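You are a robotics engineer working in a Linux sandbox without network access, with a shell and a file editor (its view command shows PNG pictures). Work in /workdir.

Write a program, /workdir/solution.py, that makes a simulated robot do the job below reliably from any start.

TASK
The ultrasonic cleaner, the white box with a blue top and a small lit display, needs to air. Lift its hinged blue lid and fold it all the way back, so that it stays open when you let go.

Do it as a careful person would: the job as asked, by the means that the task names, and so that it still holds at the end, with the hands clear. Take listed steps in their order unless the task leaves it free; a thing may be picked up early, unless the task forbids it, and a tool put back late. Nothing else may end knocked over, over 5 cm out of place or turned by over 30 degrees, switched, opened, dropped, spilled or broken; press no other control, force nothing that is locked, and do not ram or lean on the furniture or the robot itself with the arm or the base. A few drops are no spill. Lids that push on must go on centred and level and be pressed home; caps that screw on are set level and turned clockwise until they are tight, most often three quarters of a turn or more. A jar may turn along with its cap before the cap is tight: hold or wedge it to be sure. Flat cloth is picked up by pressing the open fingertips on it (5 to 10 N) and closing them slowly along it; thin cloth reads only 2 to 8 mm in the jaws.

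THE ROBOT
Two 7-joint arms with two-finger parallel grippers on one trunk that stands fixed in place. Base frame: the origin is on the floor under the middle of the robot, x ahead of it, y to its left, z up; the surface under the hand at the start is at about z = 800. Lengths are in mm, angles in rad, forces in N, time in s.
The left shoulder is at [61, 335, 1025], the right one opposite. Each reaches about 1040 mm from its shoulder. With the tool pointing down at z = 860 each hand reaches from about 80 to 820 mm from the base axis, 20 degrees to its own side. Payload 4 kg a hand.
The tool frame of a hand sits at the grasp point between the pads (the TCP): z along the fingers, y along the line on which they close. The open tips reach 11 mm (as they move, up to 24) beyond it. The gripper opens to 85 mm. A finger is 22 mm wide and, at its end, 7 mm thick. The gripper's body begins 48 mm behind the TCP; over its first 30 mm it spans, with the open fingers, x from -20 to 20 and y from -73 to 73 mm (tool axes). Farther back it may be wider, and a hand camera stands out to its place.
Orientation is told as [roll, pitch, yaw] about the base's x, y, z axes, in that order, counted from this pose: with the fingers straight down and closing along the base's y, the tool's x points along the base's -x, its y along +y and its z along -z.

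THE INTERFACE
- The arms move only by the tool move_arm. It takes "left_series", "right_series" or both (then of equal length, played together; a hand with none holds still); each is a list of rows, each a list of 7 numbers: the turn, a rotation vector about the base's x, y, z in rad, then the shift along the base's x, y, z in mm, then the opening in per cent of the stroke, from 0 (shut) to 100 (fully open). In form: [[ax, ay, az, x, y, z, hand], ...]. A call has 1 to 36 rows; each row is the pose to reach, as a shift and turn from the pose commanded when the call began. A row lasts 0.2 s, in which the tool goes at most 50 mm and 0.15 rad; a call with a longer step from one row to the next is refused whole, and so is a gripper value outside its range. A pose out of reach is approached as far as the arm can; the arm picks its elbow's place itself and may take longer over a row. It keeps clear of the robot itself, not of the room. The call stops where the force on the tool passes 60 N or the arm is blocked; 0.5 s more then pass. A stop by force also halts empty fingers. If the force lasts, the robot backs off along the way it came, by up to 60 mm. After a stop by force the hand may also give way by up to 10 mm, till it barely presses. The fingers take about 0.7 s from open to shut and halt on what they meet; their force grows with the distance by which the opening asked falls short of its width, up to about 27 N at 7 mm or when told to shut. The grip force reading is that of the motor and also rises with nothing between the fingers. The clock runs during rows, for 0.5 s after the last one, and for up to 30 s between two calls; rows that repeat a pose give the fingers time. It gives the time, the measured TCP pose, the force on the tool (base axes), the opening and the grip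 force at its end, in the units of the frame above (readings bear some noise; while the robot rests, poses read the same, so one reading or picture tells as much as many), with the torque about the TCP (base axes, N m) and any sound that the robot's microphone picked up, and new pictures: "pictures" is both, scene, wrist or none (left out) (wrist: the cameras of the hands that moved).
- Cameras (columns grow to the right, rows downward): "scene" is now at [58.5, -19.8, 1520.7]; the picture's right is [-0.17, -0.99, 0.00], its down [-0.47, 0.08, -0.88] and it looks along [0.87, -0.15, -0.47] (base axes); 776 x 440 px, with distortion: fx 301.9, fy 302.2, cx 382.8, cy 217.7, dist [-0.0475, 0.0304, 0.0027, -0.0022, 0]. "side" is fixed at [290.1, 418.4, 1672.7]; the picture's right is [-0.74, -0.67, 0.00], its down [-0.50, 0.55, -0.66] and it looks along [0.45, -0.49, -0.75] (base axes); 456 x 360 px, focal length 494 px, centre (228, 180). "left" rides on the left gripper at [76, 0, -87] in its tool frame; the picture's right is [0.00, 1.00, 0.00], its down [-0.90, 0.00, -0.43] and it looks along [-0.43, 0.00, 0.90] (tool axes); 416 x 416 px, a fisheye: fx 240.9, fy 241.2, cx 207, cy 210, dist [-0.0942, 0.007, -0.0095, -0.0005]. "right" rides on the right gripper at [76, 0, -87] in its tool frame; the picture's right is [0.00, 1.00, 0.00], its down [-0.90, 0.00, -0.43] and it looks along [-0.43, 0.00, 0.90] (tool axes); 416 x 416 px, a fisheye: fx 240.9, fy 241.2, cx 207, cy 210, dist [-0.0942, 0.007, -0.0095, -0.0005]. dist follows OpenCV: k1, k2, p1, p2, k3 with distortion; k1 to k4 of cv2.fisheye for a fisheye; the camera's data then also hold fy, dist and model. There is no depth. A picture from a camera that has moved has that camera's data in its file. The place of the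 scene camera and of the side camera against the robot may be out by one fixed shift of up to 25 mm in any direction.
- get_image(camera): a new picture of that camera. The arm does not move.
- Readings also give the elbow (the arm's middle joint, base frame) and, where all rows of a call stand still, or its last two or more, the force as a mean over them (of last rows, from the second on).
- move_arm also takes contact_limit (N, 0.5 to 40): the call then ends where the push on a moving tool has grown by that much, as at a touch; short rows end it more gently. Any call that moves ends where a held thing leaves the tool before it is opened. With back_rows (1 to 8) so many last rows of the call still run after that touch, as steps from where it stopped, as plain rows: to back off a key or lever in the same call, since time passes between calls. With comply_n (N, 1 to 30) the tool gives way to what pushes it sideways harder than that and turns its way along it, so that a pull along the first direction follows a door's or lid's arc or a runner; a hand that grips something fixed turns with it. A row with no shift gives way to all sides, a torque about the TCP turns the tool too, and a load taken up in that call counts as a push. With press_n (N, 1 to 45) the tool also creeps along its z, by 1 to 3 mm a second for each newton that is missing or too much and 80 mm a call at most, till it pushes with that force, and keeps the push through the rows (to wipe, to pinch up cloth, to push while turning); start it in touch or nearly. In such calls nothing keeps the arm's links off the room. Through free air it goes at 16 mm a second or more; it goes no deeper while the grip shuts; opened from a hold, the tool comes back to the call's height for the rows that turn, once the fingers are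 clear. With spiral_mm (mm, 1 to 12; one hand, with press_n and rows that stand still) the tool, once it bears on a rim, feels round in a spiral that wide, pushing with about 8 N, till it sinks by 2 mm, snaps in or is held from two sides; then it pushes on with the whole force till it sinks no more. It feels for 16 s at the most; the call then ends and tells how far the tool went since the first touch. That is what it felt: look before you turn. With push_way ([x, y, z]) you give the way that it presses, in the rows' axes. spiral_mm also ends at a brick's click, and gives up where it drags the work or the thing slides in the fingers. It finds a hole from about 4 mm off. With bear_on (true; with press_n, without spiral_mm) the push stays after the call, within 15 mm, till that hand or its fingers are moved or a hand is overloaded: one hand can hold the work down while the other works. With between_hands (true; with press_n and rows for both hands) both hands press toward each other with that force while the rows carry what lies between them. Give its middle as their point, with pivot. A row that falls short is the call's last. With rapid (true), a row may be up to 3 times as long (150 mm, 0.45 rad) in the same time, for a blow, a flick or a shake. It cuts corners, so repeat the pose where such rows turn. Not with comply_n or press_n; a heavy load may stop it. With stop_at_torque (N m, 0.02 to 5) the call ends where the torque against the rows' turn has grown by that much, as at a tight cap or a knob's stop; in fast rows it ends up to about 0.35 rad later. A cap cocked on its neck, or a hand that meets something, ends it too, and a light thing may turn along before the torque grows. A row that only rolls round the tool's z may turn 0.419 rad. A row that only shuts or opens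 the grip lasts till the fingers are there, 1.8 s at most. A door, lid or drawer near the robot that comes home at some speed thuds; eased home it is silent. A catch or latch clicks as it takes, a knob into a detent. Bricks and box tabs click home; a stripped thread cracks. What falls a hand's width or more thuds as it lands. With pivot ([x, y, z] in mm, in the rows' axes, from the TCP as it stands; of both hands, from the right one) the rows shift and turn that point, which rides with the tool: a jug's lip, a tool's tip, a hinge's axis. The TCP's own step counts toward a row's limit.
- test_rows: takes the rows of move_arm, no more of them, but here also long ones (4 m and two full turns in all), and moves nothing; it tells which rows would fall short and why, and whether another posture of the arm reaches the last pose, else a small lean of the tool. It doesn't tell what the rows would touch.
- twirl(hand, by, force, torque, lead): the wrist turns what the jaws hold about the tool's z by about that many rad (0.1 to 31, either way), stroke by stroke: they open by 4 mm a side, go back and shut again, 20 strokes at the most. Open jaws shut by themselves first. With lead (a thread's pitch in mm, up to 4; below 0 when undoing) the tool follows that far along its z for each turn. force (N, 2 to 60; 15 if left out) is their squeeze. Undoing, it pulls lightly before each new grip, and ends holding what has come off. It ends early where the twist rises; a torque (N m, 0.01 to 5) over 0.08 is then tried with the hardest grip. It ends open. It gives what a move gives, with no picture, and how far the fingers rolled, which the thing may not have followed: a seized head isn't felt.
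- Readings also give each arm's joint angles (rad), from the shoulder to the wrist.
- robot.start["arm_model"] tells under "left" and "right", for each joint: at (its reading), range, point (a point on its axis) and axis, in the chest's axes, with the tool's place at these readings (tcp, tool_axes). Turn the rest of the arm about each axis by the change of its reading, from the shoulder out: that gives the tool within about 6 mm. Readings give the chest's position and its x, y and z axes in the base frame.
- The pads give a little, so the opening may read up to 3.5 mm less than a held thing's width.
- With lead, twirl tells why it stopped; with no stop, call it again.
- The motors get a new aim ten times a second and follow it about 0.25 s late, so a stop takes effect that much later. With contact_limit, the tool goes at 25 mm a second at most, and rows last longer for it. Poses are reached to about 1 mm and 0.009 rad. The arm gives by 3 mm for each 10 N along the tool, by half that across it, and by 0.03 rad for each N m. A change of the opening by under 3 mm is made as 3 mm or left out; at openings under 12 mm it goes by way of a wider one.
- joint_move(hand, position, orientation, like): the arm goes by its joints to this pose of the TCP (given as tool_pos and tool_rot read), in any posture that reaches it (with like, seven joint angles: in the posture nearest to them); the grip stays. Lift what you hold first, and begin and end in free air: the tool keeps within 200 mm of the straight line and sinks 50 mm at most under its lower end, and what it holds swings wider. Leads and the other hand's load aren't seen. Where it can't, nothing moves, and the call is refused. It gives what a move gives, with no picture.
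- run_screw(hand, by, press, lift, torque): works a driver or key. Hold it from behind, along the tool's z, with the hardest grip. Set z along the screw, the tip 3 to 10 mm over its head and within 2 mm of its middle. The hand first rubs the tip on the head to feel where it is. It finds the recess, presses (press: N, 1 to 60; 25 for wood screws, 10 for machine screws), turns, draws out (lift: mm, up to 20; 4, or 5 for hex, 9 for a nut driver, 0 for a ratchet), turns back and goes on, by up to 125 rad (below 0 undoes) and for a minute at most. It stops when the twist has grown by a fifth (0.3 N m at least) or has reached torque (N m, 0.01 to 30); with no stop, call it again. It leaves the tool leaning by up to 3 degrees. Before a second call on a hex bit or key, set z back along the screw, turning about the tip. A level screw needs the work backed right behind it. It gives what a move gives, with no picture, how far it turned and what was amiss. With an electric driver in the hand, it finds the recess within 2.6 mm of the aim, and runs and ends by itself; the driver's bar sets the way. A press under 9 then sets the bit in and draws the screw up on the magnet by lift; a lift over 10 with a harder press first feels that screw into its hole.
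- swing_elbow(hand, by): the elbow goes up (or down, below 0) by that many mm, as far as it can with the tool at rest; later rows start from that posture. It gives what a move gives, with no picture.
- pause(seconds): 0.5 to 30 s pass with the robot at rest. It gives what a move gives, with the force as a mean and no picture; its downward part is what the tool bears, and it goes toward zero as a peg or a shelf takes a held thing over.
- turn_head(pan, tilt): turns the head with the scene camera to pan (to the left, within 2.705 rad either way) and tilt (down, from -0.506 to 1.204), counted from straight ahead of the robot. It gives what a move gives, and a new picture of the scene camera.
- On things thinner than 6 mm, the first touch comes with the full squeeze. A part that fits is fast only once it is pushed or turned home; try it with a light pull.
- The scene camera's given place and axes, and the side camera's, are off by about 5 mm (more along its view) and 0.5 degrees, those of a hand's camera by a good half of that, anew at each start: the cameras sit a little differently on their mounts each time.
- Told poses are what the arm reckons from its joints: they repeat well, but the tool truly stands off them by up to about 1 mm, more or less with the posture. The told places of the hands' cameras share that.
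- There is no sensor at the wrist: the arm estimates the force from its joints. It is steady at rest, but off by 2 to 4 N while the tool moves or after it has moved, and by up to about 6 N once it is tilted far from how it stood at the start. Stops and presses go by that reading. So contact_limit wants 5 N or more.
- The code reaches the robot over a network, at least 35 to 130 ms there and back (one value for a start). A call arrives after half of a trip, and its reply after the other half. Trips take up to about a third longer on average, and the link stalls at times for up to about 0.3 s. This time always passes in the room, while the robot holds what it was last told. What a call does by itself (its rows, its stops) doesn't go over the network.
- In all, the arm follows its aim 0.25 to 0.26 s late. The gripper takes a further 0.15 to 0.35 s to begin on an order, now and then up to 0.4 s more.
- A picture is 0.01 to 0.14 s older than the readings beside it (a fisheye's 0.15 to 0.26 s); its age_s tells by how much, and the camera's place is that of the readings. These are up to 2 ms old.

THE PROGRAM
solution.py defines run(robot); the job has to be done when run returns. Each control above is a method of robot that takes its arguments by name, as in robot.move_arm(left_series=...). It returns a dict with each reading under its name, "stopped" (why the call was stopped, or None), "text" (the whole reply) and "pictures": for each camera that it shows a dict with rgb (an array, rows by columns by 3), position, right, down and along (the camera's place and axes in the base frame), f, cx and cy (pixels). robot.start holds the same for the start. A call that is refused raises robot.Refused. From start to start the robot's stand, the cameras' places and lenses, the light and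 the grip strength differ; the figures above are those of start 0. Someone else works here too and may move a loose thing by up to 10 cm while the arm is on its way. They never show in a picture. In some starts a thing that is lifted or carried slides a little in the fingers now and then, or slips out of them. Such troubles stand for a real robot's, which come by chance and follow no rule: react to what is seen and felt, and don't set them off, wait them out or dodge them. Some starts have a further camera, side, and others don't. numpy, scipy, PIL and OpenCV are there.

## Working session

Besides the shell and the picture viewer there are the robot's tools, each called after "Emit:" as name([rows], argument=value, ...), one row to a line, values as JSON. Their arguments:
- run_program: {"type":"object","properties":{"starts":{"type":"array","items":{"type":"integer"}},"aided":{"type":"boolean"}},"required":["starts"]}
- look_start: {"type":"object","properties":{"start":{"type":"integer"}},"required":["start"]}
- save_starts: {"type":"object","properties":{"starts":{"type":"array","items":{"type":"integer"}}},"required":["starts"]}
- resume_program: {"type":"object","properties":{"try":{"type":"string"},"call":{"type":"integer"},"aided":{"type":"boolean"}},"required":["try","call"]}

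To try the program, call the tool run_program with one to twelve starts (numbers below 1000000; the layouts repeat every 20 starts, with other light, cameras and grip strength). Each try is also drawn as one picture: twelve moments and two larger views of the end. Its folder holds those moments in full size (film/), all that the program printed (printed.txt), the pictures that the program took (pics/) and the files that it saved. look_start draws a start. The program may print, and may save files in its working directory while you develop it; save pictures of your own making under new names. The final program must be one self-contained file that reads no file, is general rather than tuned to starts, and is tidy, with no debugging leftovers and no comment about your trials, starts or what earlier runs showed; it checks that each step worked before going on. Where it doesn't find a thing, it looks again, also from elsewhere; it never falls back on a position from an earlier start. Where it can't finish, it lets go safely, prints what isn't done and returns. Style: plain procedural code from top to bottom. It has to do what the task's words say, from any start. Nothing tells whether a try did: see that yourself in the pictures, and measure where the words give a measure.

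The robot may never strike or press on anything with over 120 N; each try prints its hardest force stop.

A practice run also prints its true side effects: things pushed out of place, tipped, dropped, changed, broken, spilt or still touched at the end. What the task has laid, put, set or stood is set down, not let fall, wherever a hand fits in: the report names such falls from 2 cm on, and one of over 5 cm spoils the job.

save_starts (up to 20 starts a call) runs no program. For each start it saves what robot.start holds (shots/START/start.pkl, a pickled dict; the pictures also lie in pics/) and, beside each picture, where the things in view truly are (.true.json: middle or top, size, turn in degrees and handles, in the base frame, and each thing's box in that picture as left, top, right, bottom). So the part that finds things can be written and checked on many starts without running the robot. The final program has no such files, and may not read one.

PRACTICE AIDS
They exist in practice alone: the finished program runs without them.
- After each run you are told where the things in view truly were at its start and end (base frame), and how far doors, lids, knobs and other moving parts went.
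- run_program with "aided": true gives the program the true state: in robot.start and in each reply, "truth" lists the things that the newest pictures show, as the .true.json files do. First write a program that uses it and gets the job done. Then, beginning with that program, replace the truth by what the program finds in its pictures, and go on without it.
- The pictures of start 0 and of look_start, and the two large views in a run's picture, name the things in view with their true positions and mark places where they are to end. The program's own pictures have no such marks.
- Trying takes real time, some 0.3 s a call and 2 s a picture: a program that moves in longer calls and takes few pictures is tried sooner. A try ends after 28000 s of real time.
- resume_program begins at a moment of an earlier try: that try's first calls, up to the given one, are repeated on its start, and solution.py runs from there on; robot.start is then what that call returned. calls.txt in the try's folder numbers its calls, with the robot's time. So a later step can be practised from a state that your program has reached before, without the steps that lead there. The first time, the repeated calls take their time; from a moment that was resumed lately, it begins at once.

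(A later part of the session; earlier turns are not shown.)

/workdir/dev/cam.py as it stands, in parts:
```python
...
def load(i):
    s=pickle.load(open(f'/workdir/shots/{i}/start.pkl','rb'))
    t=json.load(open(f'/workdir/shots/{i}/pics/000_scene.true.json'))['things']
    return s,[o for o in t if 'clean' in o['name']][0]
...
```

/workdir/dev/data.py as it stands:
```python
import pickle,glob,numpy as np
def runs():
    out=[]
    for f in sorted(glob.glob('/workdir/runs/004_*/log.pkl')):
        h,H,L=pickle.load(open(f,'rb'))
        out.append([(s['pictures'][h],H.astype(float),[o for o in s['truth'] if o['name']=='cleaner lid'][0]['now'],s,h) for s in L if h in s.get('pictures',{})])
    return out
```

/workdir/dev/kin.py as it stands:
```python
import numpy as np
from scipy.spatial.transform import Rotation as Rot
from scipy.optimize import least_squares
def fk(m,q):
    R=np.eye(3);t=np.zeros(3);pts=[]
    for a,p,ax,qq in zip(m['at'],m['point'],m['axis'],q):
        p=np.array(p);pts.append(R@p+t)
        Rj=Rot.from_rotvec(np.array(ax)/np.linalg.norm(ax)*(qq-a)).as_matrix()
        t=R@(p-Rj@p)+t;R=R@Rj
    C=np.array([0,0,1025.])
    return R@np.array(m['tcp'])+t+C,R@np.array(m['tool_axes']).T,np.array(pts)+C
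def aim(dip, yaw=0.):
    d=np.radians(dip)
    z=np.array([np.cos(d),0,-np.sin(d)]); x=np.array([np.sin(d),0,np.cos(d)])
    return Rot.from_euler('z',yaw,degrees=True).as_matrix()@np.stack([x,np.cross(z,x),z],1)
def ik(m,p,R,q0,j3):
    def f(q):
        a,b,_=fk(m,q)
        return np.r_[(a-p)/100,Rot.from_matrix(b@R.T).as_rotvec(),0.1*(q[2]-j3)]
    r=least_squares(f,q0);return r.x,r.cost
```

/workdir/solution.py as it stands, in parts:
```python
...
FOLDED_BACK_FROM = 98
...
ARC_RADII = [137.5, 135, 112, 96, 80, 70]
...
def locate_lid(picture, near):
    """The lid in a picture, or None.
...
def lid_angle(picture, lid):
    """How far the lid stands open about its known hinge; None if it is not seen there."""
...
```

```bash
cd /workdir && cat solution.py && ls runs runs/005_start11 && cat runs/005_start11/calls.txt && cat runs/005_start11/printed.txt
```

```text
"""Open the ultrasonic cleaner's hinged blue lid and fold it all the way back.

The shut fingers slide under the lid's tab and push the lid up along its arc. The hand
ends level and low on the lid, which keeps it clear of anything that hangs above.

A lid is given as [x, y, z, yaw, angle]: the middle of its hinge in the base frame, the
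box's turn about the vertical and how far it is open. Lengths are in mm, angles in degrees.
"""
import itertools

import cv2
import numpy as np
from scipy.optimize import least_squares
from scipy.spatial.transform import Rotation

X, Y, Z, YAW, ANGLE = range(5)

# The cleaner's parts are slabs, measured from the hinge: front, back, width, bottom, top
# and the cut of the corners.
PLATE = (-128, -4, 178, 0, 3.5, 5)
TAB = (-148, -118, 43, 0, 5, 3)
FRONT_WALL = (-130, -126, 150, -55, -20, 1)
BENCH_Z = 800
HINGE_HEIGHT = 115
SHUT_BELOW = 6
STANDS_FROM = 75
FOLDED_BACK_FROM = 98

# The robot. FINGERTIP is the camera-side edge of the shut fingers' end, in the tool frame.
FINGERS_DOWN = np.diag([-1.0, 1.0, -1.0])
FINGERTIP = np.array([11.0, 0.0, 24.0])
SIDE = {"left": 1, "right": -1}
SHOULDER_X, SHOULDER_Y = 61, 335
ELBOW_UP = [0.2, 0.45, -0.6, 1.7, -1.6, -0.8, 1.4]
PARKED_Y = 260

# The fingertip's way round the hinge: at each angle, its radius and the tool's dip.
ARC_ANGLES = [-6, 12, 40, 55, 70, 100]
ARC_RADII = [137.5, 135, 112, 96, 80, 70]
ARC_DIPS = [27, 27, 9, 0, 0, 0]
UNDER_TAB, LIFTED, UPRIGHT = -6, 12, 86

GUARD_N = 8
STOP_N = 2.5
NEAR_MATCH, FAR_MATCH = 0.85, 0.7
ATTEMPTS = 4


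# ---------------------------------------------------------------- seeing

def pixel_rays(picture, pixels):
    """Unit rays in the base frame through the given (column, row) pixels."""
    lens = np.array([[picture["f"], 0, picture["cx"]],
                     [0, picture.get("fy", picture["f"]), picture["cy"]], [0, 0, 1.0]])
    fisheye = picture.get("model") == "fisheye"
    undistort = cv2.fisheye.undistortPoints if fisheye else cv2.undistortPoints
    flat = undistort(np.array(pixels, float).reshape(-1, 1, 2), lens,
                     np.array(picture.get("dist", np.zeros(5)), float)).reshape(-1, 2)
    rays = flat @ np.array([picture["right"], picture["down"]]) + picture["along"]
    return rays / np.linalg.norm(rays, axis=1, keepdims=True)


def clear_of_fingers(picture, pixels):
    """Which pixels the shut fingers cannot hide; all of them unless it is a hand's fisheye."""
    if picture.get("model") != "fisheye":
        return np.ones(len(pixels), bool)
    across, down = ((pixels - [picture["cx"], picture["cy"]]) / picture["f"]).T
    return down < np.where(abs(across) < 0.14, 0.05, 0.24)


def blue_patches(picture):
    """Masks of the largest blue (not teal) patches, with their highlights and shadows."""
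    red, green, blue = cv2.split(cv2.GaussianBlur(picture["rgb"].astype(np.float32), (0, 0), 0.8))
    mask = ((blue - red) / (blue + red + 10) > 0.11).astype(np.uint8)
    outlines, _ = cv2.findContours(mask, cv2.RETR_EXTERNAL, cv2.CHAIN_APPROX_NONE)
    largest = sorted(outlines, key=cv2.contourArea, reverse=True)[:5]
    patches = [cv2.drawContours(np.zeros_like(mask), [outline], 0, 1, cv2.FILLED) > 0
               for outline in largest if cv2.contourArea(outline) > 250]
    return [patch for patch in patches if np.median(green[patch]) < 0.85 * np.median(blue[patch])]


def edge_rays(picture, patch):
    """Rays through the rim of a patch, where it is not cut by the fingers or the frame."""
    across = np.argwhere(patch[:, 1:] != patch[:, :-1])[:, ::-1] + [0.5, 0]
    down = np.argwhere(patch[1:] != patch[:-1])[:, ::-1] + [0, 0.5]
    pixels = np.vstack([across, down])
    pixels = pixels[clear_of_fingers(picture, pixels)]
    return pixel_rays(picture, pixels) if len(pixels) > 40 else None


def pixel_grid(picture):
    """Every second pixel that is clear of the fingers: rows, columns and rays."""
    height, width = picture["rgb"].shape[:2]
    pixels = np.mgrid[0:width:2, 0:height:2].reshape(2, -1).T
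    pixels = pixels[clear_of_fingers(picture, pixels)]
    return pixels[:, 1], pixels[:, 0], pixel_rays(picture, pixels)


def lid_points(lid, points):
    """Base-frame places of points that are fixed to the lid."""
    turn = Rotation.from_euler("yz", [lid[ANGLE], lid[YAW]], degrees=True)
    return turn.apply(points) + lid[:3]


def outline_gap(picture, lid, rays, slabs=(PLATE, TAB)):
    """By how many pixels each ray misses the slabs' silhouette; negative inside it."""
    gaps = []
    for front, back, width, bottom, top, cut in slabs:
        half = [(front, width / 2 - cut), (front + cut, width / 2),
                (back - cut, width / 2), (back, width / 2 - cut)]
        corners = [(x, side * y, z) for x, y in half for side in (-1, 1) for z in (bottom, top)]
        sights = lid_points(lid, corners) - picture["position"]
        depth = np.maximum(sights @ picture["along"], 1)[:, None]
        flat = sights @ np.array([picture["right"], picture["down"]]).T / depth
        hull = sights[cv2.convexHull(flat.astype(np.float32), returnPoints=False).ravel()]
        normals = np.cross(hull, np.roll(hull, -1, axis=0))
        normals /= np.linalg.norm(normals, axis=1, keepdims=True) + 1e-9
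        normals *= -np.sign(normals @ hull.mean(axis=0))[:, None]
        gaps.append((rays @ normals.T).max(axis=1))
    return picture["f"] * np.min(gaps, axis=0)


def match(picture, grid, patch, lid):
    """Overlap, from 0 to 1, between a blue patch and the lid's silhouette."""
    rows, columns, rays = grid
    blue = patch[rows, columns]
    inside = outline_gap(picture, lid, rays) < 0
    return (blue & inside).sum() / max((blue | inside).sum(), 1)


def on_white_box(picture, grid, patch, lid):
    """Whether the wall under the lid's front edge is white: colourless and lighter than the lid."""
    rows, columns, rays = grid
    wall = outline_gap(picture, np.append(lid[:ANGLE], 0), rays, [FRONT_WALL]) < 0
    if not wall.any():
        return False
    colour = np.median(picture["rgb"][rows[wall], columns[wall]], axis=0)
    return colour.min() > 0.65 * colour.max() and colour.mean() > picture["rgb"][patch].mean()


def fit_outline(picture, edge, guess, free):
    """Adjust the free entries of a guessed lid until its silhouette runs along the edge."""
    def varied(change):
        lid = guess.copy()
        lid[free] += change
        return lid

    fit = least_squares(lambda change: outline_gap(picture, varied(change), edge),
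                        np.ones(len(free)), loss="soft_l1", max_nfev=40)
    return varied(fit.x)


def locate_lid(picture, near):
    """The lid in a picture, or None.

    A near view also measures its height and angle; a far one has to show the box as well.
    """
    grid = pixel_grid(picture)
    best_match, best = (NEAR_MATCH if near else FAR_MATCH), None
    for patch in blue_patches(picture):
        edge = edge_rays(picture, patch)
        if edge is None:
            continue
        sight = edge.mean(axis=0)
        if sight[2] > -0.05:
            continue
        for yaw, angle in itertools.product((0, -35, 35), (0, 95)):
            lid = np.array([0, 0, BENCH_Z + HINGE_HEIGHT, yaw, angle], float)
            middle = lid_points(lid, [(PLATE[0] + PLATE[1]) / 2, 0, 0])
            reach = (middle[2] - picture["position"][2]) / sight[2]
            lid[:3] += picture["position"] + reach * sight - middle
            lid = fit_outline(picture, edge, lid, [X, Y, Z, YAW, ANGLE] if near else [X, Y, YAW])
            if near and abs(lid[ANGLE]) < SHUT_BELOW:
                lid[ANGLE] = 0
                lid = fit_outline(picture, edge, lid, [X, Y, Z, YAW])
            plausible = (abs(lid[Z] - BENCH_Z - HINGE_HEIGHT) < 50 and abs(lid[YAW]) < 60
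                         and 0 <= lid[ANGLE] < 130)
            overlap = match(picture, grid, patch, lid) if plausible else 0
            if overlap > best_match and (near or on_white_box(picture, grid, patch, lid)):
                best_match, best = overlap, lid
    return best


def lid_angle(picture, lid):
    """How far the lid stands open about its known hinge; None if it is not seen there."""
    grid = pixel_grid(picture)
    best_match, best = NEAR_MATCH, None
    for patch, angle in itertools.product(blue_patches(picture)[:2], range(0, 111)):
        overlap = match(picture, grid, patch, np.append(lid[:ANGLE], angle))
        if overlap > best_match:
            best_match, best = overlap, angle
    return best


def hand_picture(robot, hand):
    return robot.get_image(camera=hand)["pictures"][hand]


# ---------------------------------------------------------------- moving

def tool_pose(reading, hand):
    """The TCP's place and the tool's axes (as columns) in a reading."""
    turn = Rotation.from_euler("xyz", reading[hand + "_tool_rot"]).as_matrix()
    return np.array(reading[hand + "_tool_pos"], float), turn @ FINGERS_DOWN


def move(robot, hand, poses, guarded=True):
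    """Take the hand through the poses with its fingers shut; tell whether it got there.

    A guarded move is slow and ends at the first firm touch.
    """
    start, start_axes = tool_pose(robot.pause(seconds=0.5), hand)
    place, axes = start, start_axes
    way = []
    for goal, goal_axes in poses:
        turn = Rotation.from_matrix(goal_axes @ axes.T).as_rotvec()
        count = int(max(np.linalg.norm(goal - place) / 25, np.linalg.norm(turn) / 0.1)) + 1
        way += [(place + share * (goal - place), Rotation.from_rotvec(share * turn).as_matrix() @ axes)
                for share in np.linspace(0, 1, count + 1)[1:]]
        place, axes = goal, goal_axes
    way += [way[-1]] * 2
    options = {"contact_limit": GUARD_N} if guarded else {}
    for first in range(0, len(way), 36):
        rows = [[*Rotation.from_matrix(a @ start_axes.T).as_rotvec().tolist(), *(p - start).tolist(), 0]
                for p, a in way[first:first + 36]]
        reading = robot.move_arm(**{hand + "_series": rows}, **options)
        if reading["stopped"]:
            print("The", hand, "hand was stopped:", reading["stopped"])
            return False
        start, start_axes = tool_pose(reading, hand)
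    return np.linalg.norm(start - place) < 6


def park(robot, hand):
    """Shift a hand out to its own side, away from the view and from the other arm."""
    place, axes = tool_pose(robot.pause(seconds=0.5), hand)
    if SIDE[hand] * place[1] < PARKED_Y:
        place[1] = SIDE[hand] * PARKED_Y
        move(robot, hand, [(place, axes)], guarded=False)


def pointing(hand, lid, dip):
    """Tool axes with the camera on top and the fingers dipped toward the lid.

    The heading lies halfway between square to the box and the line from the shoulder,
    which leaves the arm some reach in hand.
    """
    bearing = np.degrees(np.arctan2(lid[Y] - SIDE[hand] * SHOULDER_Y, lid[X] - SHOULDER_X))
    heading = (lid[YAW] + bearing) / 2
    return Rotation.from_euler("yz", [90 + dip, heading], degrees=True).as_matrix() @ np.diag([-1, -1, 1])


def arc_pose(hand, lid, angle, back=0):
    """The pose with the fingertip under a lid open by this angle, or so far back from it."""
    axes = pointing(hand, lid, np.interp(angle, ARC_ANGLES, ARC_DIPS))
    radius = np.interp(angle, ARC_ANGLES, ARC_RADII)
    tip = lid_points(np.append(lid[:ANGLE], angle), [-radius, 0, 0])
    return tip - axes @ (FINGERTIP + [0, 0, back]), axes


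def arc(hand, lid, first, last):
    """The poses along the lid's arc after the first angle, up to the last."""
    count = int(abs(last - first) / 4) + 1
    return [arc_pose(hand, lid, angle) for angle in np.linspace(first, last, count + 1)[1:]]


def view_pose(hand, lid, back=300, aside=0, up=110):
    """A pose well clear of the cleaner from which the hand sees the lid, shut or open."""
    return lid_points(np.append(lid[:ANGLE], 0), [-back, aside, up]), pointing(hand, lid, 25)


# ---------------------------------------------------------------- the steps

def find_cleaner(robot):
    """A rough place of the lid from the head's camera; None if it is nowhere to be seen."""
    lid = locate_lid(robot.start["pictures"]["scene"], near=False)
    if lid is not None:
        return lid
    for hand in SIDE:
        park(robot, hand)
    for tilt, pan in itertools.product((0.55, 0.85), (0.0, 0.5, -0.5)):
        lid = locate_lid(robot.turn_head(pan=pan, tilt=tilt)["pictures"]["scene"], near=False)
        if lid is not None:
            return lid
    return None


def bring_hand(robot, hand, lid):
    """Turn the hand to face the cleaner, high above the bench and with the elbow up."""
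    for back, up in ((350, 190), (420, 240), (350, 280)):
        place, axes = view_pose(hand, lid, back=back, up=up)
        orientation = Rotation.from_matrix(axes @ FINGERS_DOWN).as_euler("xyz")
        try:
            reading = robot.joint_move(hand=hand, position=place.tolist(),
                                       orientation=orientation.tolist(), like=ELBOW_UP)
        except robot.Refused:
            continue
        if np.linalg.norm(tool_pose(reading, hand)[0] - place) < 20:
            return True
    return False


def survey(robot, hand, lid):
    """Stand back and measure the lid with the hand's camera, from other places if need be."""
    for back, aside, up in ((300, 0, 110), (380, 0, 170), (350, 110, 150), (350, -110, 150)):
        move(robot, hand, [view_pose(hand, lid, back, aside, up)], guarded=False)
        seen = locate_lid(hand_picture(robot, hand), near=True)
        if seen is not None:
            return seen
    return None


def line_up(robot, hand, lid):
    """Point the fingers under the tab from close by. Gives the lid as seen there, or None."""
    for _ in range(3):
        if not move(robot, hand, [arc_pose(hand, lid, UNDER_TAB, back=60)]):
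            return None
        seen = locate_lid(hand_picture(robot, hand), near=True)
        if seen is None:
            return None
        shift = np.linalg.norm(arc_pose(hand, seen, UNDER_TAB)[0] - arc_pose(hand, lid, UNDER_TAB)[0])
        if shift < 8:
            return seen
        lid = seen
        move(robot, hand, [arc_pose(hand, lid, UNDER_TAB, back=140)])
    return None


def deepened(lid, depth):
    """The lid as to aim at, for the fingers to go deeper under its tab by so much."""
    return np.append(lid_points(np.append(lid[:ANGLE], 0), [depth, 0, 0]), lid[YAW:])


def swing_up(robot, hand, lid, aim):
    """From under the tab, push the lid nearly upright and see that it comes along.

    Gives the angle reached; or None, after the lid has been let down along the same way.
    """
    way = [arc_pose(hand, aim, UNDER_TAB)]
    for first, last, least in ((UNDER_TAB, LIFTED, SHUT_BELOW), (LIFTED, UPRIGHT, STANDS_FROM)):
        poses = arc(hand, aim, first, last)
        way += poses
        angle = lid_angle(hand_picture(robot, hand), lid) if move(robot, hand, poses) else None
        if angle is None or angle < least:
            print("The lid did not come along with the fingers.")
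            place, _ = tool_pose(robot.pause(seconds=0.5), hand)
            reached = np.argmin([np.linalg.norm(goal - place) for goal, _ in way])
            move(robot, hand, way[reached::-1])
            return None
    return angle


def ease_to_stop(robot, hand, angle):
    """Push the lid on from this angle, a millimetre (about a degree) at a time, to its stop.

    The box is light and tips at a few newtons more, so the force is read at rest.
    """
    forward = tool_pose(robot.pause(seconds=0.5), hand)[1][:, 2]
    pushes = []
    for _ in range(int(FOLDED_BACK_FROM + 10 - angle)):
        reading = robot.move_arm(**{hand + "_series": [[0, 0, 0, *forward.tolist(), 0]] * 3})
        pushes.append(-forward @ reading[hand + "_contact_force"])
        at_stop = len(pushes) > 4 and min(pushes[-2:]) > np.median(pushes[:-2]) + STOP_N
        if at_stop or reading["stopped"]:
            return


def draw_back(robot, hand):
    """Take the fingers straight back from the lid, slowly at first."""
    place, axes = tool_pose(robot.pause(seconds=0.5), hand)
    move(robot, hand, [(place - back * axes[:, 2], axes) for back in (2, 5, 10, 20, 140)], guarded=False)


def run(robot):
    # Find the cleaner and bring the nearer hand in front of it.
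    lid = find_cleaner(robot)
    if lid is None:
        print("Not done: the cleaner was not found, so its lid is not opened.")
        return
    hand, other = ("left", "right") if lid[Y] > 0 else ("right", "left")
    park(robot, other)
    if not bring_hand(robot, hand, lid):
        print("Not done: the hand cannot get in front of the cleaner, so its lid is not opened.")
        return
    lid = survey(robot, hand, lid)

    depth = 0
    for _ in range(ATTEMPTS):
        if lid is None:
            break

        # Lift the lid by its tab until it is nearly upright, unless it stands so already.
        angle = None
        if lid[ANGLE] < STANDS_FROM:
            seen = line_up(robot, hand, lid)
            if seen is not None:
                lid, aim = seen, deepened(seen, depth)
                if move(robot, hand, [arc_pose(hand, aim, UNDER_TAB, back) for back in (40, 0)]):
                    angle = swing_up(robot, hand, lid, aim)
                    depth += 4 if angle is None else 0
                else:
                    depth -= 4
        elif move(robot, hand, [arc_pose(hand, lid, min(lid[ANGLE], UPRIGHT), back) for back in (140, 0)]):
            angle = UPRIGHT

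        # Fold it back to its stop, let go and measure how it stands.
        if angle is not None:
            ease_to_stop(robot, hand, angle)
        draw_back(robot, hand)
        released = locate_lid(hand_picture(robot, hand), near=True)
        folded_back = released is not None and released[ANGLE] >= FOLDED_BACK_FROM

        # Stand clear and see that it stays open.
        lid = survey(robot, hand, lid)
        if folded_back and lid is not None and lid[ANGLE] > UPRIGHT:
            print(f"Done: the lid stays open at {released[ANGLE]:.0f} degrees and the hands are clear.")
            return

    if lid is None:
        print("Not done: the hand's camera does not find the lid, so it is not known to be open.")
    else:
        print(f"Not done: the lid stands at about {lid[ANGLE]:.0f} degrees, not all the way back.")
runs:
002_start0
003_start1
004_start2
004_start3
004_start4
004_start5
004_start6
004_start7
004_start8
004_start9
005_start10
005_start11
005_start12
005_start13

runs/005_start11:
calls.txt
film
film.png
pics
printed.txt
solution.py
1 1.4 s pause
2 2.5 s pause
3 5.2 s move_arm
4 12.3 s joint_move
5 13.5 s pause
6 15.3 s move_arm
7 15.5 s get_image
8 16.8 s pause
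9 22.3 s move_arm
10 22.4 s get_image
11 23.7 s pause
12 27.1 s move_arm
13 28.2 s pause
14 30.9 s move_arm
15 31.1 s get_image
16 32.5 s pause
17 39.2 s move_arm
18 39.4 s get_image
19 40.8 s pause
20 42.1 s move_arm
21 43.3 s move_arm
22 44.6 s move_arm
23 45.8 s move_arm
24 47.0 s move_arm
25 48.3 s move_arm
26 49.5 s move_arm
27 50.8 s move_arm
28 52.0 s move_arm
29 53.2 s move_arm
30 54.4 s move_arm
31 55.6 s move_arm
32 56.9 s move_arm
33 58.1 s move_arm
34 59.3 s move_arm
35 60.5 s move_arm
36 61.8 s move_arm
37 63.0 s move_arm
38 64.3 s move_arm
39 65.4 s pause
40 66.5 s pause
41 69.3 s move_arm
42 69.5 s get_image
43 70.9 s pause
44 73.3 s move_arm
45 73.4 s get_image
Done: the lid stays open at 98 degrees and the hands are clear.
```

View /workdir/runs/005_start11/film.png

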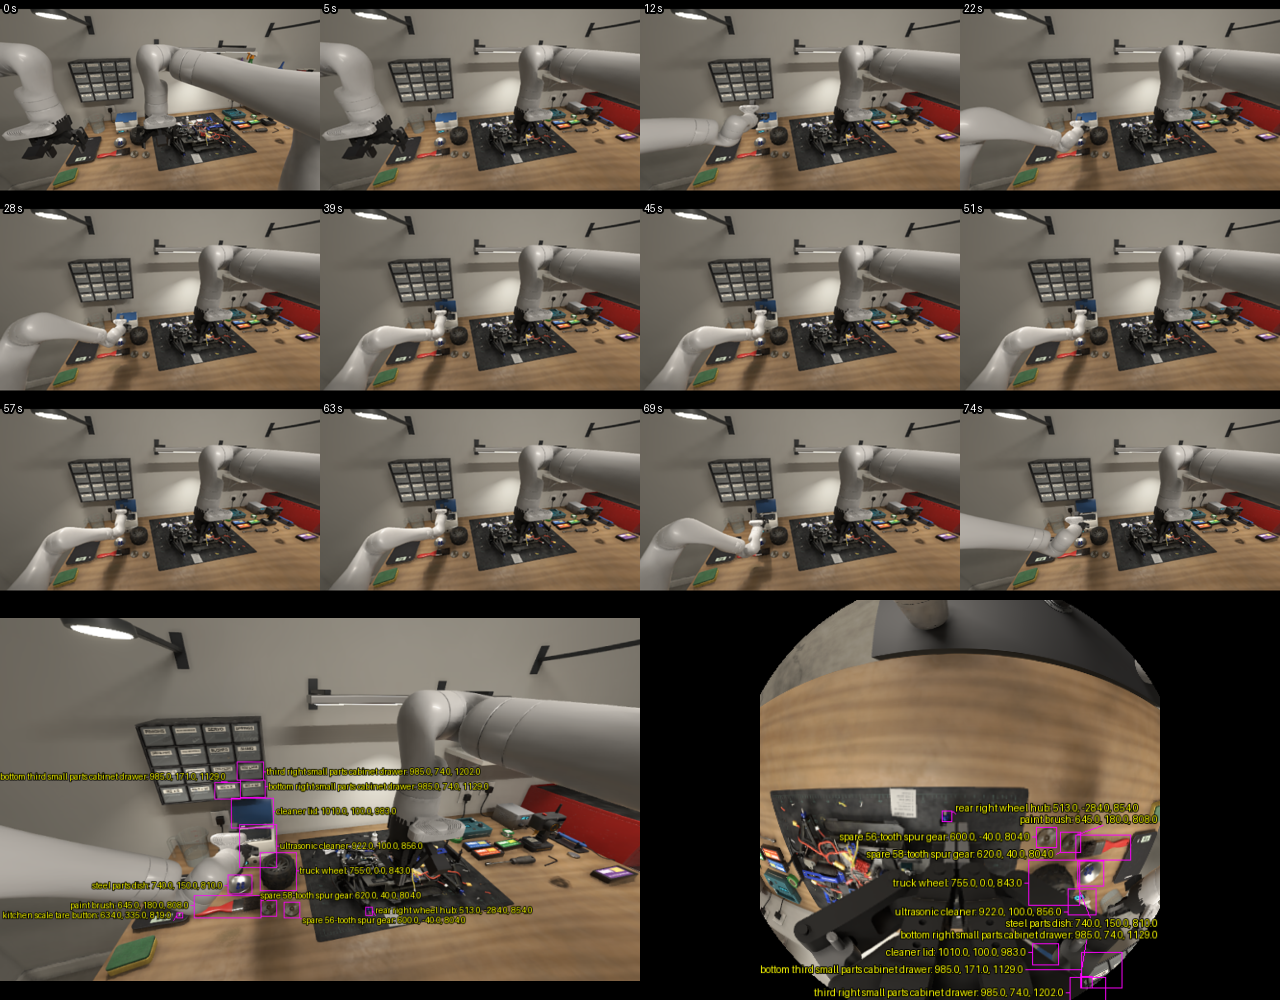

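```bash
cd /workdir && for s in 10 11 12 13; do echo == $s; wc -l runs/005_start$s/calls.txt; cat runs/005_start$s/printed.txt; ls runs/005_start$s/pics; done; ls dev; cat dev/ev.py | head -80
```

```text
== 10
41 runs/005_start10/calls.txt
Done: the lid stays open at 100 degrees and the hands are clear.
000_left.json
000_left.png
000_right.json
000_right.png
000_scene.json
000_scene.png
000_side.json
000_side.png
008_right.json
008_right.png
012_right.json
012_right.png
018_right.json
018_right.png
022_right.json
022_right.png
046_right.json
046_right.png
049_right.json
049_right.png
== 11
45 runs/005_start11/calls.txt
Done: the lid stays open at 98 degrees and the hands are clear.
000_left.json
000_left.png
000_right.json
000_right.png
000_scene.json
000_scene.png
000_side.json
000_side.png
009_left.json
009_left.png
013_left.json
013_left.png
019_left.json
019_left.png
023_left.json
023_left.png
052_left.json
052_left.png
055_left.json
055_left.png
== 12
45 runs/005_start12/calls.txt
Done: the lid stays open at 98 degrees and the hands are clear.
000_left.json
000_left.png
000_right.json
000_right.png
000_scene.json
000_scene.png
000_side.json
000_side.png
008_left.json
008_left.png
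012_left.json
012_left.png
018_left.json
018_left.png
022_left.json
022_left.png
050_left.json
050_left.png
054_left.json
054_left.png
== 13
43 runs/005_start13/calls.txt
Done: the lid stays open at 100 degrees and the hands are clear.
000_left.json
000_left.png
000_right.json
000_right.png
000_scene.json
000_scene.png
000_side.json
000_side.png
008_right.json
008_right.png
012_right.json
012_right.png
018_right.json
018_right.png
022_right.json
022_right.png
048_right.json
048_right.png
052_right.json
052_right.png
cam.py
data.py
ev.py
ev2.py
fitdims.py
head.py
kin.py
m_scene_0.png
m_scene_16.png
m_scene_8.png
m_side_0.png
m_side_12.png
o.png
o2.png
w.png
w2.png
zoom.png
import sys; sys.path.insert(0,'/workdir')
import solution as S, time
from cam import *
from data import runs
from kin import aim
np.set_printoptions(precision=1,suppress=True,linewidth=200)
l=np.array([996,335,915,0,0.]); print(np.abs(S.pointing('left',l,27)-aim(27)).max())
for i in range(20):
    s,t=load(i); t0=time.time()
    p=s['pictures']['scene']; lid=S.locate_lid(p,False); dt=time.time()-t0
    g=S.pixel_grid(p)
    ms=[round(S.match(p,g,pa,lid),2) for pa in S.blue_patches(p)] if lid is not None else None
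    print(i,None if lid is None else lid-np.r_[t['pivot'],0,0],ms,round(dt,2))
for r in runs():
    ref=None
    for k,(p,H,a,s,h) in enumerate(r):
        t0=time.time(); out=''
        if k in (0,1,2,7,8):
            lid=S.locate_lid(p,True); true=np.r_[H,0,a]
            if k==2: ref=lid
            out=(lid-true,S.lid_points(lid,[-140,0,0])-S.lid_points(true,[-140,0,0]),round(S.match(p,S.pixel_grid(p),S.blue_patches(p)[0],lid),2)) if lid is not None else None
        an=S.lid_angle(p,ref) if k>2 else None
        print(k,a,out,an,round(S.match(p,S.pixel_grid(p),S.blue_patches(p)[0],np.append(ref[:4],an)),2) if an is not None else '',round(time.time()-t0,2))
```

```bash
cd /workdir && cat dev/cam.py dev/data.py; cat runs/005_start11/pics/052_left.json; python -c "
from PIL import Image
import glob
ims=[]
for s,h in ((10,'right'),(11,'left'),(12,'left'),(13,'right')):
    f=sorted(glob.glob(f'runs/005_start{s}/pics/*_{h}.png'))
    ims.append([Image.open(x).convert('RGB') for x in f[-3:]])
W=Image.new('RGB',(416*4,416*3))
for i,r in enumerate(ims):
    for j,im in enumerate(r): W.paste(im,(416*i,416*j))
W.save('dev/w3.png')
"
```

```text
import numpy as np, cv2, pickle, json
def project(p, P):
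    P=np.atleast_2d(np.asarray(P,float))-np.asarray(p['position'])
    x=P@np.asarray(p['right']); y=P@np.asarray(p['down']); z=P@np.asarray(p['along'])
    fy=p.get('fy',p['f']); d=p.get('dist')
    if p.get('model')=='fisheye':
        r=np.hypot(x,y)+1e-9; t=np.arctan2(r,z)
        td=t*(1+d[0]*t**2+d[1]*t**4+d[2]*t**6+d[3]*t**8)
        u,v=x/r*td,y/r*td
    else:
        u,v=x/z,y/z
        if d is not None:
            r2=u*u+v*v; k=1+d[0]*r2+d[1]*r2**2+d[4]*r2**3
            u,v=u*k+2*d[2]*u*v+d[3]*(r2+2*u*u), v*k+d[2]*(r2+2*v*v)+2*d[3]*u*v
    return np.stack([p['cx']+p['f']*u,p['cy']+fy*v],-1)
def rays(p, uv):
    uv=np.asarray(uv,float).reshape(-1,1,2)
    K=np.array([[p['f'],0,p['cx']],[0,p.get('fy',p['f']),p['cy']],[0,0,1.]])
    if p.get('model')=='fisheye': n=cv2.fisheye.undistortPoints(uv,K,np.asarray(p['dist'],float))
    else: n=cv2.undistortPoints(uv,K,np.asarray(p.get('dist',np.zeros(5)),float))
    n=n.reshape(-1,2)
    d=n[:,:1]*np.asarray(p['right'])+n[:,1:]*np.asarray(p['down'])+np.asarray(p['along'])
    return d/np.linalg.norm(d,axis=1,keepdims=True)
def tri(obs):
    A=np.zeros((3,3));b=np.zeros(3)
    for o,d in obs:
        M=np.eye(3)-np.outer(d,d);A+=M;b+=M@o
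    return np.linalg.solve(A,b)
def load(i):
    s=pickle.load(open(f'/workdir/shots/{i}/start.pkl','rb'))
    t=json.load(open(f'/workdir/shots/{i}/pics/000_scene.true.json'))['things']
    return s,[o for o in t if 'clean' in o['name']][0]
def ortho(p,O,U,V,nu,nv):
    g=np.asarray(O,float)+np.arange(nu)[None,:,None]*np.asarray(U,float)+np.arange(nv)[:,None,None]*np.asarray(V,float)
    uv=project(p,g.reshape(-1,3)).reshape(nv,nu,2).astype(np.float32)
    return cv2.remap(p['rgb'][:,:,::-1].copy(),uv[...,0],uv[...,1],cv2.INTER_CUBIC)
import pickle,glob,numpy as np
def runs():
    out=[]
    for f in sorted(glob.glob('/workdir/runs/004_*/log.pkl')):
        h,H,L=pickle.load(open(f,'rb'))
        out.append([(s['pictures'][h],H.astype(float),[o for o in s['truth'] if o['name']=='cleaner lid'][0]['now'],s,h) for s in L if h in s.get('pictures',{})])
    return out
{"position": [757.0, 129.8, 1051.6], "right": [-0.119, -0.9929, 0.0011], "down": [-0.4246, 0.05, -0.904], "along": [0.8975, -0.1081, -0.4275], "f": 240.9, "cx": 207.0, "cy": 210.0, "fy": 241.2, "dist": [-0.0942, 0.007, -0.0095, -0.0005], "model": "fisheye", "age_s": 0.18}
```

View /workdir/dev/w3.png

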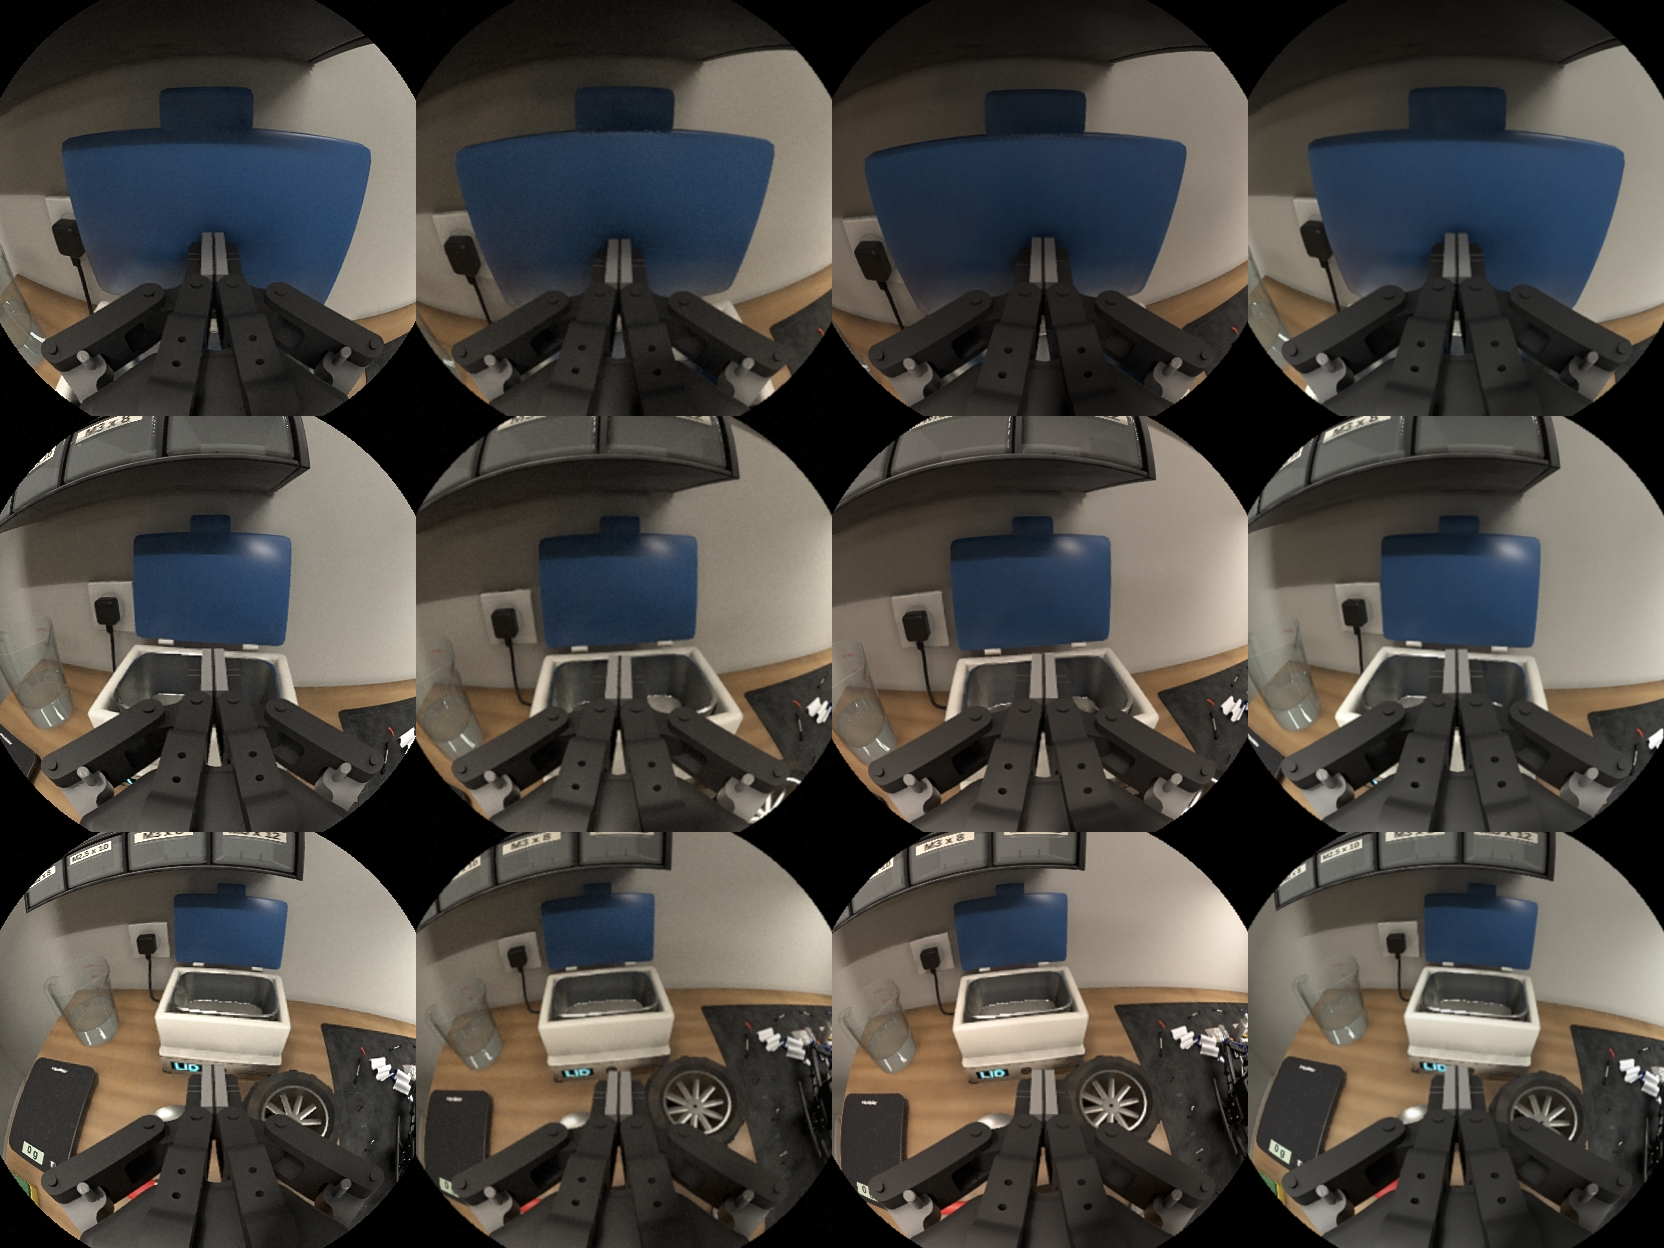

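```bash
cd /workdir && cat > dev/ev3.py <<'EOF'
import sys; sys.path.insert(0,'/workdir')
import solution as S, glob, json, numpy as np
from PIL import Image
np.set_printoptions(precision=1,suppress=True,linewidth=200)
def pic(f):
    p=json.load(open(f[:-4]+'.json')); p['rgb']=np.array(Image.open(f).convert('RGB'))
    for k in ('position','right','down','along'): p[k]=np.array(p[k])
    return p
for d in sorted(glob.glob(sys.argv[1])):
    f=[x for x in sorted(glob.glob(d+'/pics/*_left.png')+glob.glob(d+'/pics/*_right.png')) if '/000_' not in x]
    P=[pic(x) for x in f]
    print(d)
    ref=S.locate_lid(P[1],True)
    print('  survey',S.locate_lid(P[0],True),'close',ref,'lifted',S.lid_angle(P[2],ref),'upright',S.lid_angle(P[3],ref))
    for p in P[-2:]:
        print('  ',S.locate_lid(p,True),S.lid_angle(p,ref))
EOF
python dev/ev3.py 'runs/005_*'
```

```text
runs/005_start10
  survey [ 997.3 -103.6  916.3   -0.1    0. ] close [ 996.8 -103.6  915.2   -0.     0. ] lifted 13 upright 88
   [ 997.3 -103.6  916.    -0.   100. ] 99
   [ 999.4 -103.4  914.2   -0.6   97.6] 99
runs/005_start11
  survey [994.6 102.3 912.4   0.1   0. ] close [993.7 102.4 912.2   0.1   0. ] lifted 12 upright 85
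   [997.9 102.1 910.7  -0.2  98.3] 100
   [999.8 102.7 910.   -0.1  96.1] 100
runs/005_start12
  survey [994.1  44.4 916.   -0.7   0. ] close [993.3  45.1 916.1  -0.6   0. ] lifted 13 upright 84
   [996.1  46.5 913.6  -0.9  98.4] 103
   [998.8  44.4 913.7  -1.5  96.4] 97
runs/005_start13
  survey [995.2 -99.4 915.8   0.1   0. ] close [995.2 -99.9 914.7   0.1   0. ] lifted 14 upright 86
   [ 995.  -101.1  914.1    0.5  100.1] 101
   [997.1 -99.2 913.6  -0.2  98. ] 101
```

```bash
cd /workdir && python - <<'EOF'
s=open('solution.py').read()
s=s.replace("FOLDED_BACK_FROM = 98\n","FOLDED_BACK_FROM = 96\nPUSH_NO_FARTHER = 108\n")
s=s.replace('''    """Push the lid on from this angle, a millimetre (about a degree) at a time, to its stop.
''','''    """Push the lid on from this angle, a millimetre at a time, until its stop is felt.
''')
s=s.replace("    for _ in range(int(FOLDED_BACK_FROM + 10 - angle)):\n","    for _ in range(int(np.radians(PUSH_NO_FARTHER - angle) * ARC_RADII[-1])):\n")
open('solution.py','w').write(s)
open('dev/final.py','w').write(s)
EOF
cat > dev/inject.py <<'EOF'


# ---- fault injection (development only)
_run = run
def run(robot):
    g = globals()
    import os
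    mode = MODE
    count = {}
    def first(name):
        count[name] = count.get(name, 0) + 1
        return count[name] == 1
    o = {k: g[k] for k in ("ease_to_stop", "deepened", "locate_lid", "survey", "line_up")}
    def ease(robot, hand, angle):
        if "skip" in mode and first("skip"):
            print("INJ skip ease"); return
        o["ease_to_stop"](robot, hand, angle)
    def deep(lid, depth):
        if "short" in mode and first("short"):
            print("INJ short"); return o["deepened"](lid, -22)
        if "deep" in mode and first("deep"):
            print("INJ deep"); return o["deepened"](lid, 20)
        return o["deepened"](lid, depth)
    def loc(picture, near):
        if "blind" in mode and not near and first("blind"):
            print("INJ blind"); return None
        r = o["locate_lid"](picture, near)
        print("locate", near, None if r is None else np.round(r, 1))
        return r
    def surv(robot, hand, lid):
        r = o["survey"](robot, hand, lid)
        if "aside" in mode and first("aside"):
            print("INJ aside"); r = r + [0, 95, 0, 10, 0]
        if "far" in mode and first("far"):
            print("INJ far"); r = r + [70, -50, 0, 0, 0]
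        return r
    def line(robot, hand, lid):
        r = o["line_up"](robot, hand, lid)
        if "late" in mode and r is not None and first("late"):
            print("INJ late"); r = r + [0, 60, 0, 0, 0]
        return r
    g.update(ease_to_stop=ease, deepened=deep, locate_lid=loc, survey=surv, line_up=line)
    _run(robot)
EOF
mk(){ cat dev/final.py dev/inject.py > solution.py; echo "MODE = $1" >> solution.py; }; mk '("blind","short","skip")'; diff dev/final.py runs/005_start11/solution.py
```

```text
27,28c27
< FOLDED_BACK_FROM = 96
< PUSH_NO_FARTHER = 108
---
> FOLDED_BACK_FROM = 98
355c354
<     """Push the lid on from this angle, a millimetre at a time, until its stop is felt.
---
>     """Push the lid on from this angle, a millimetre (about a degree) at a time, to its stop.
361c360
<     for _ in range(int(np.radians(PUSH_NO_FARTHER - angle) * ARC_RADII[-1])):
---
>     for _ in range(int(FOLDED_BACK_FROM + 10 - angle)):
```

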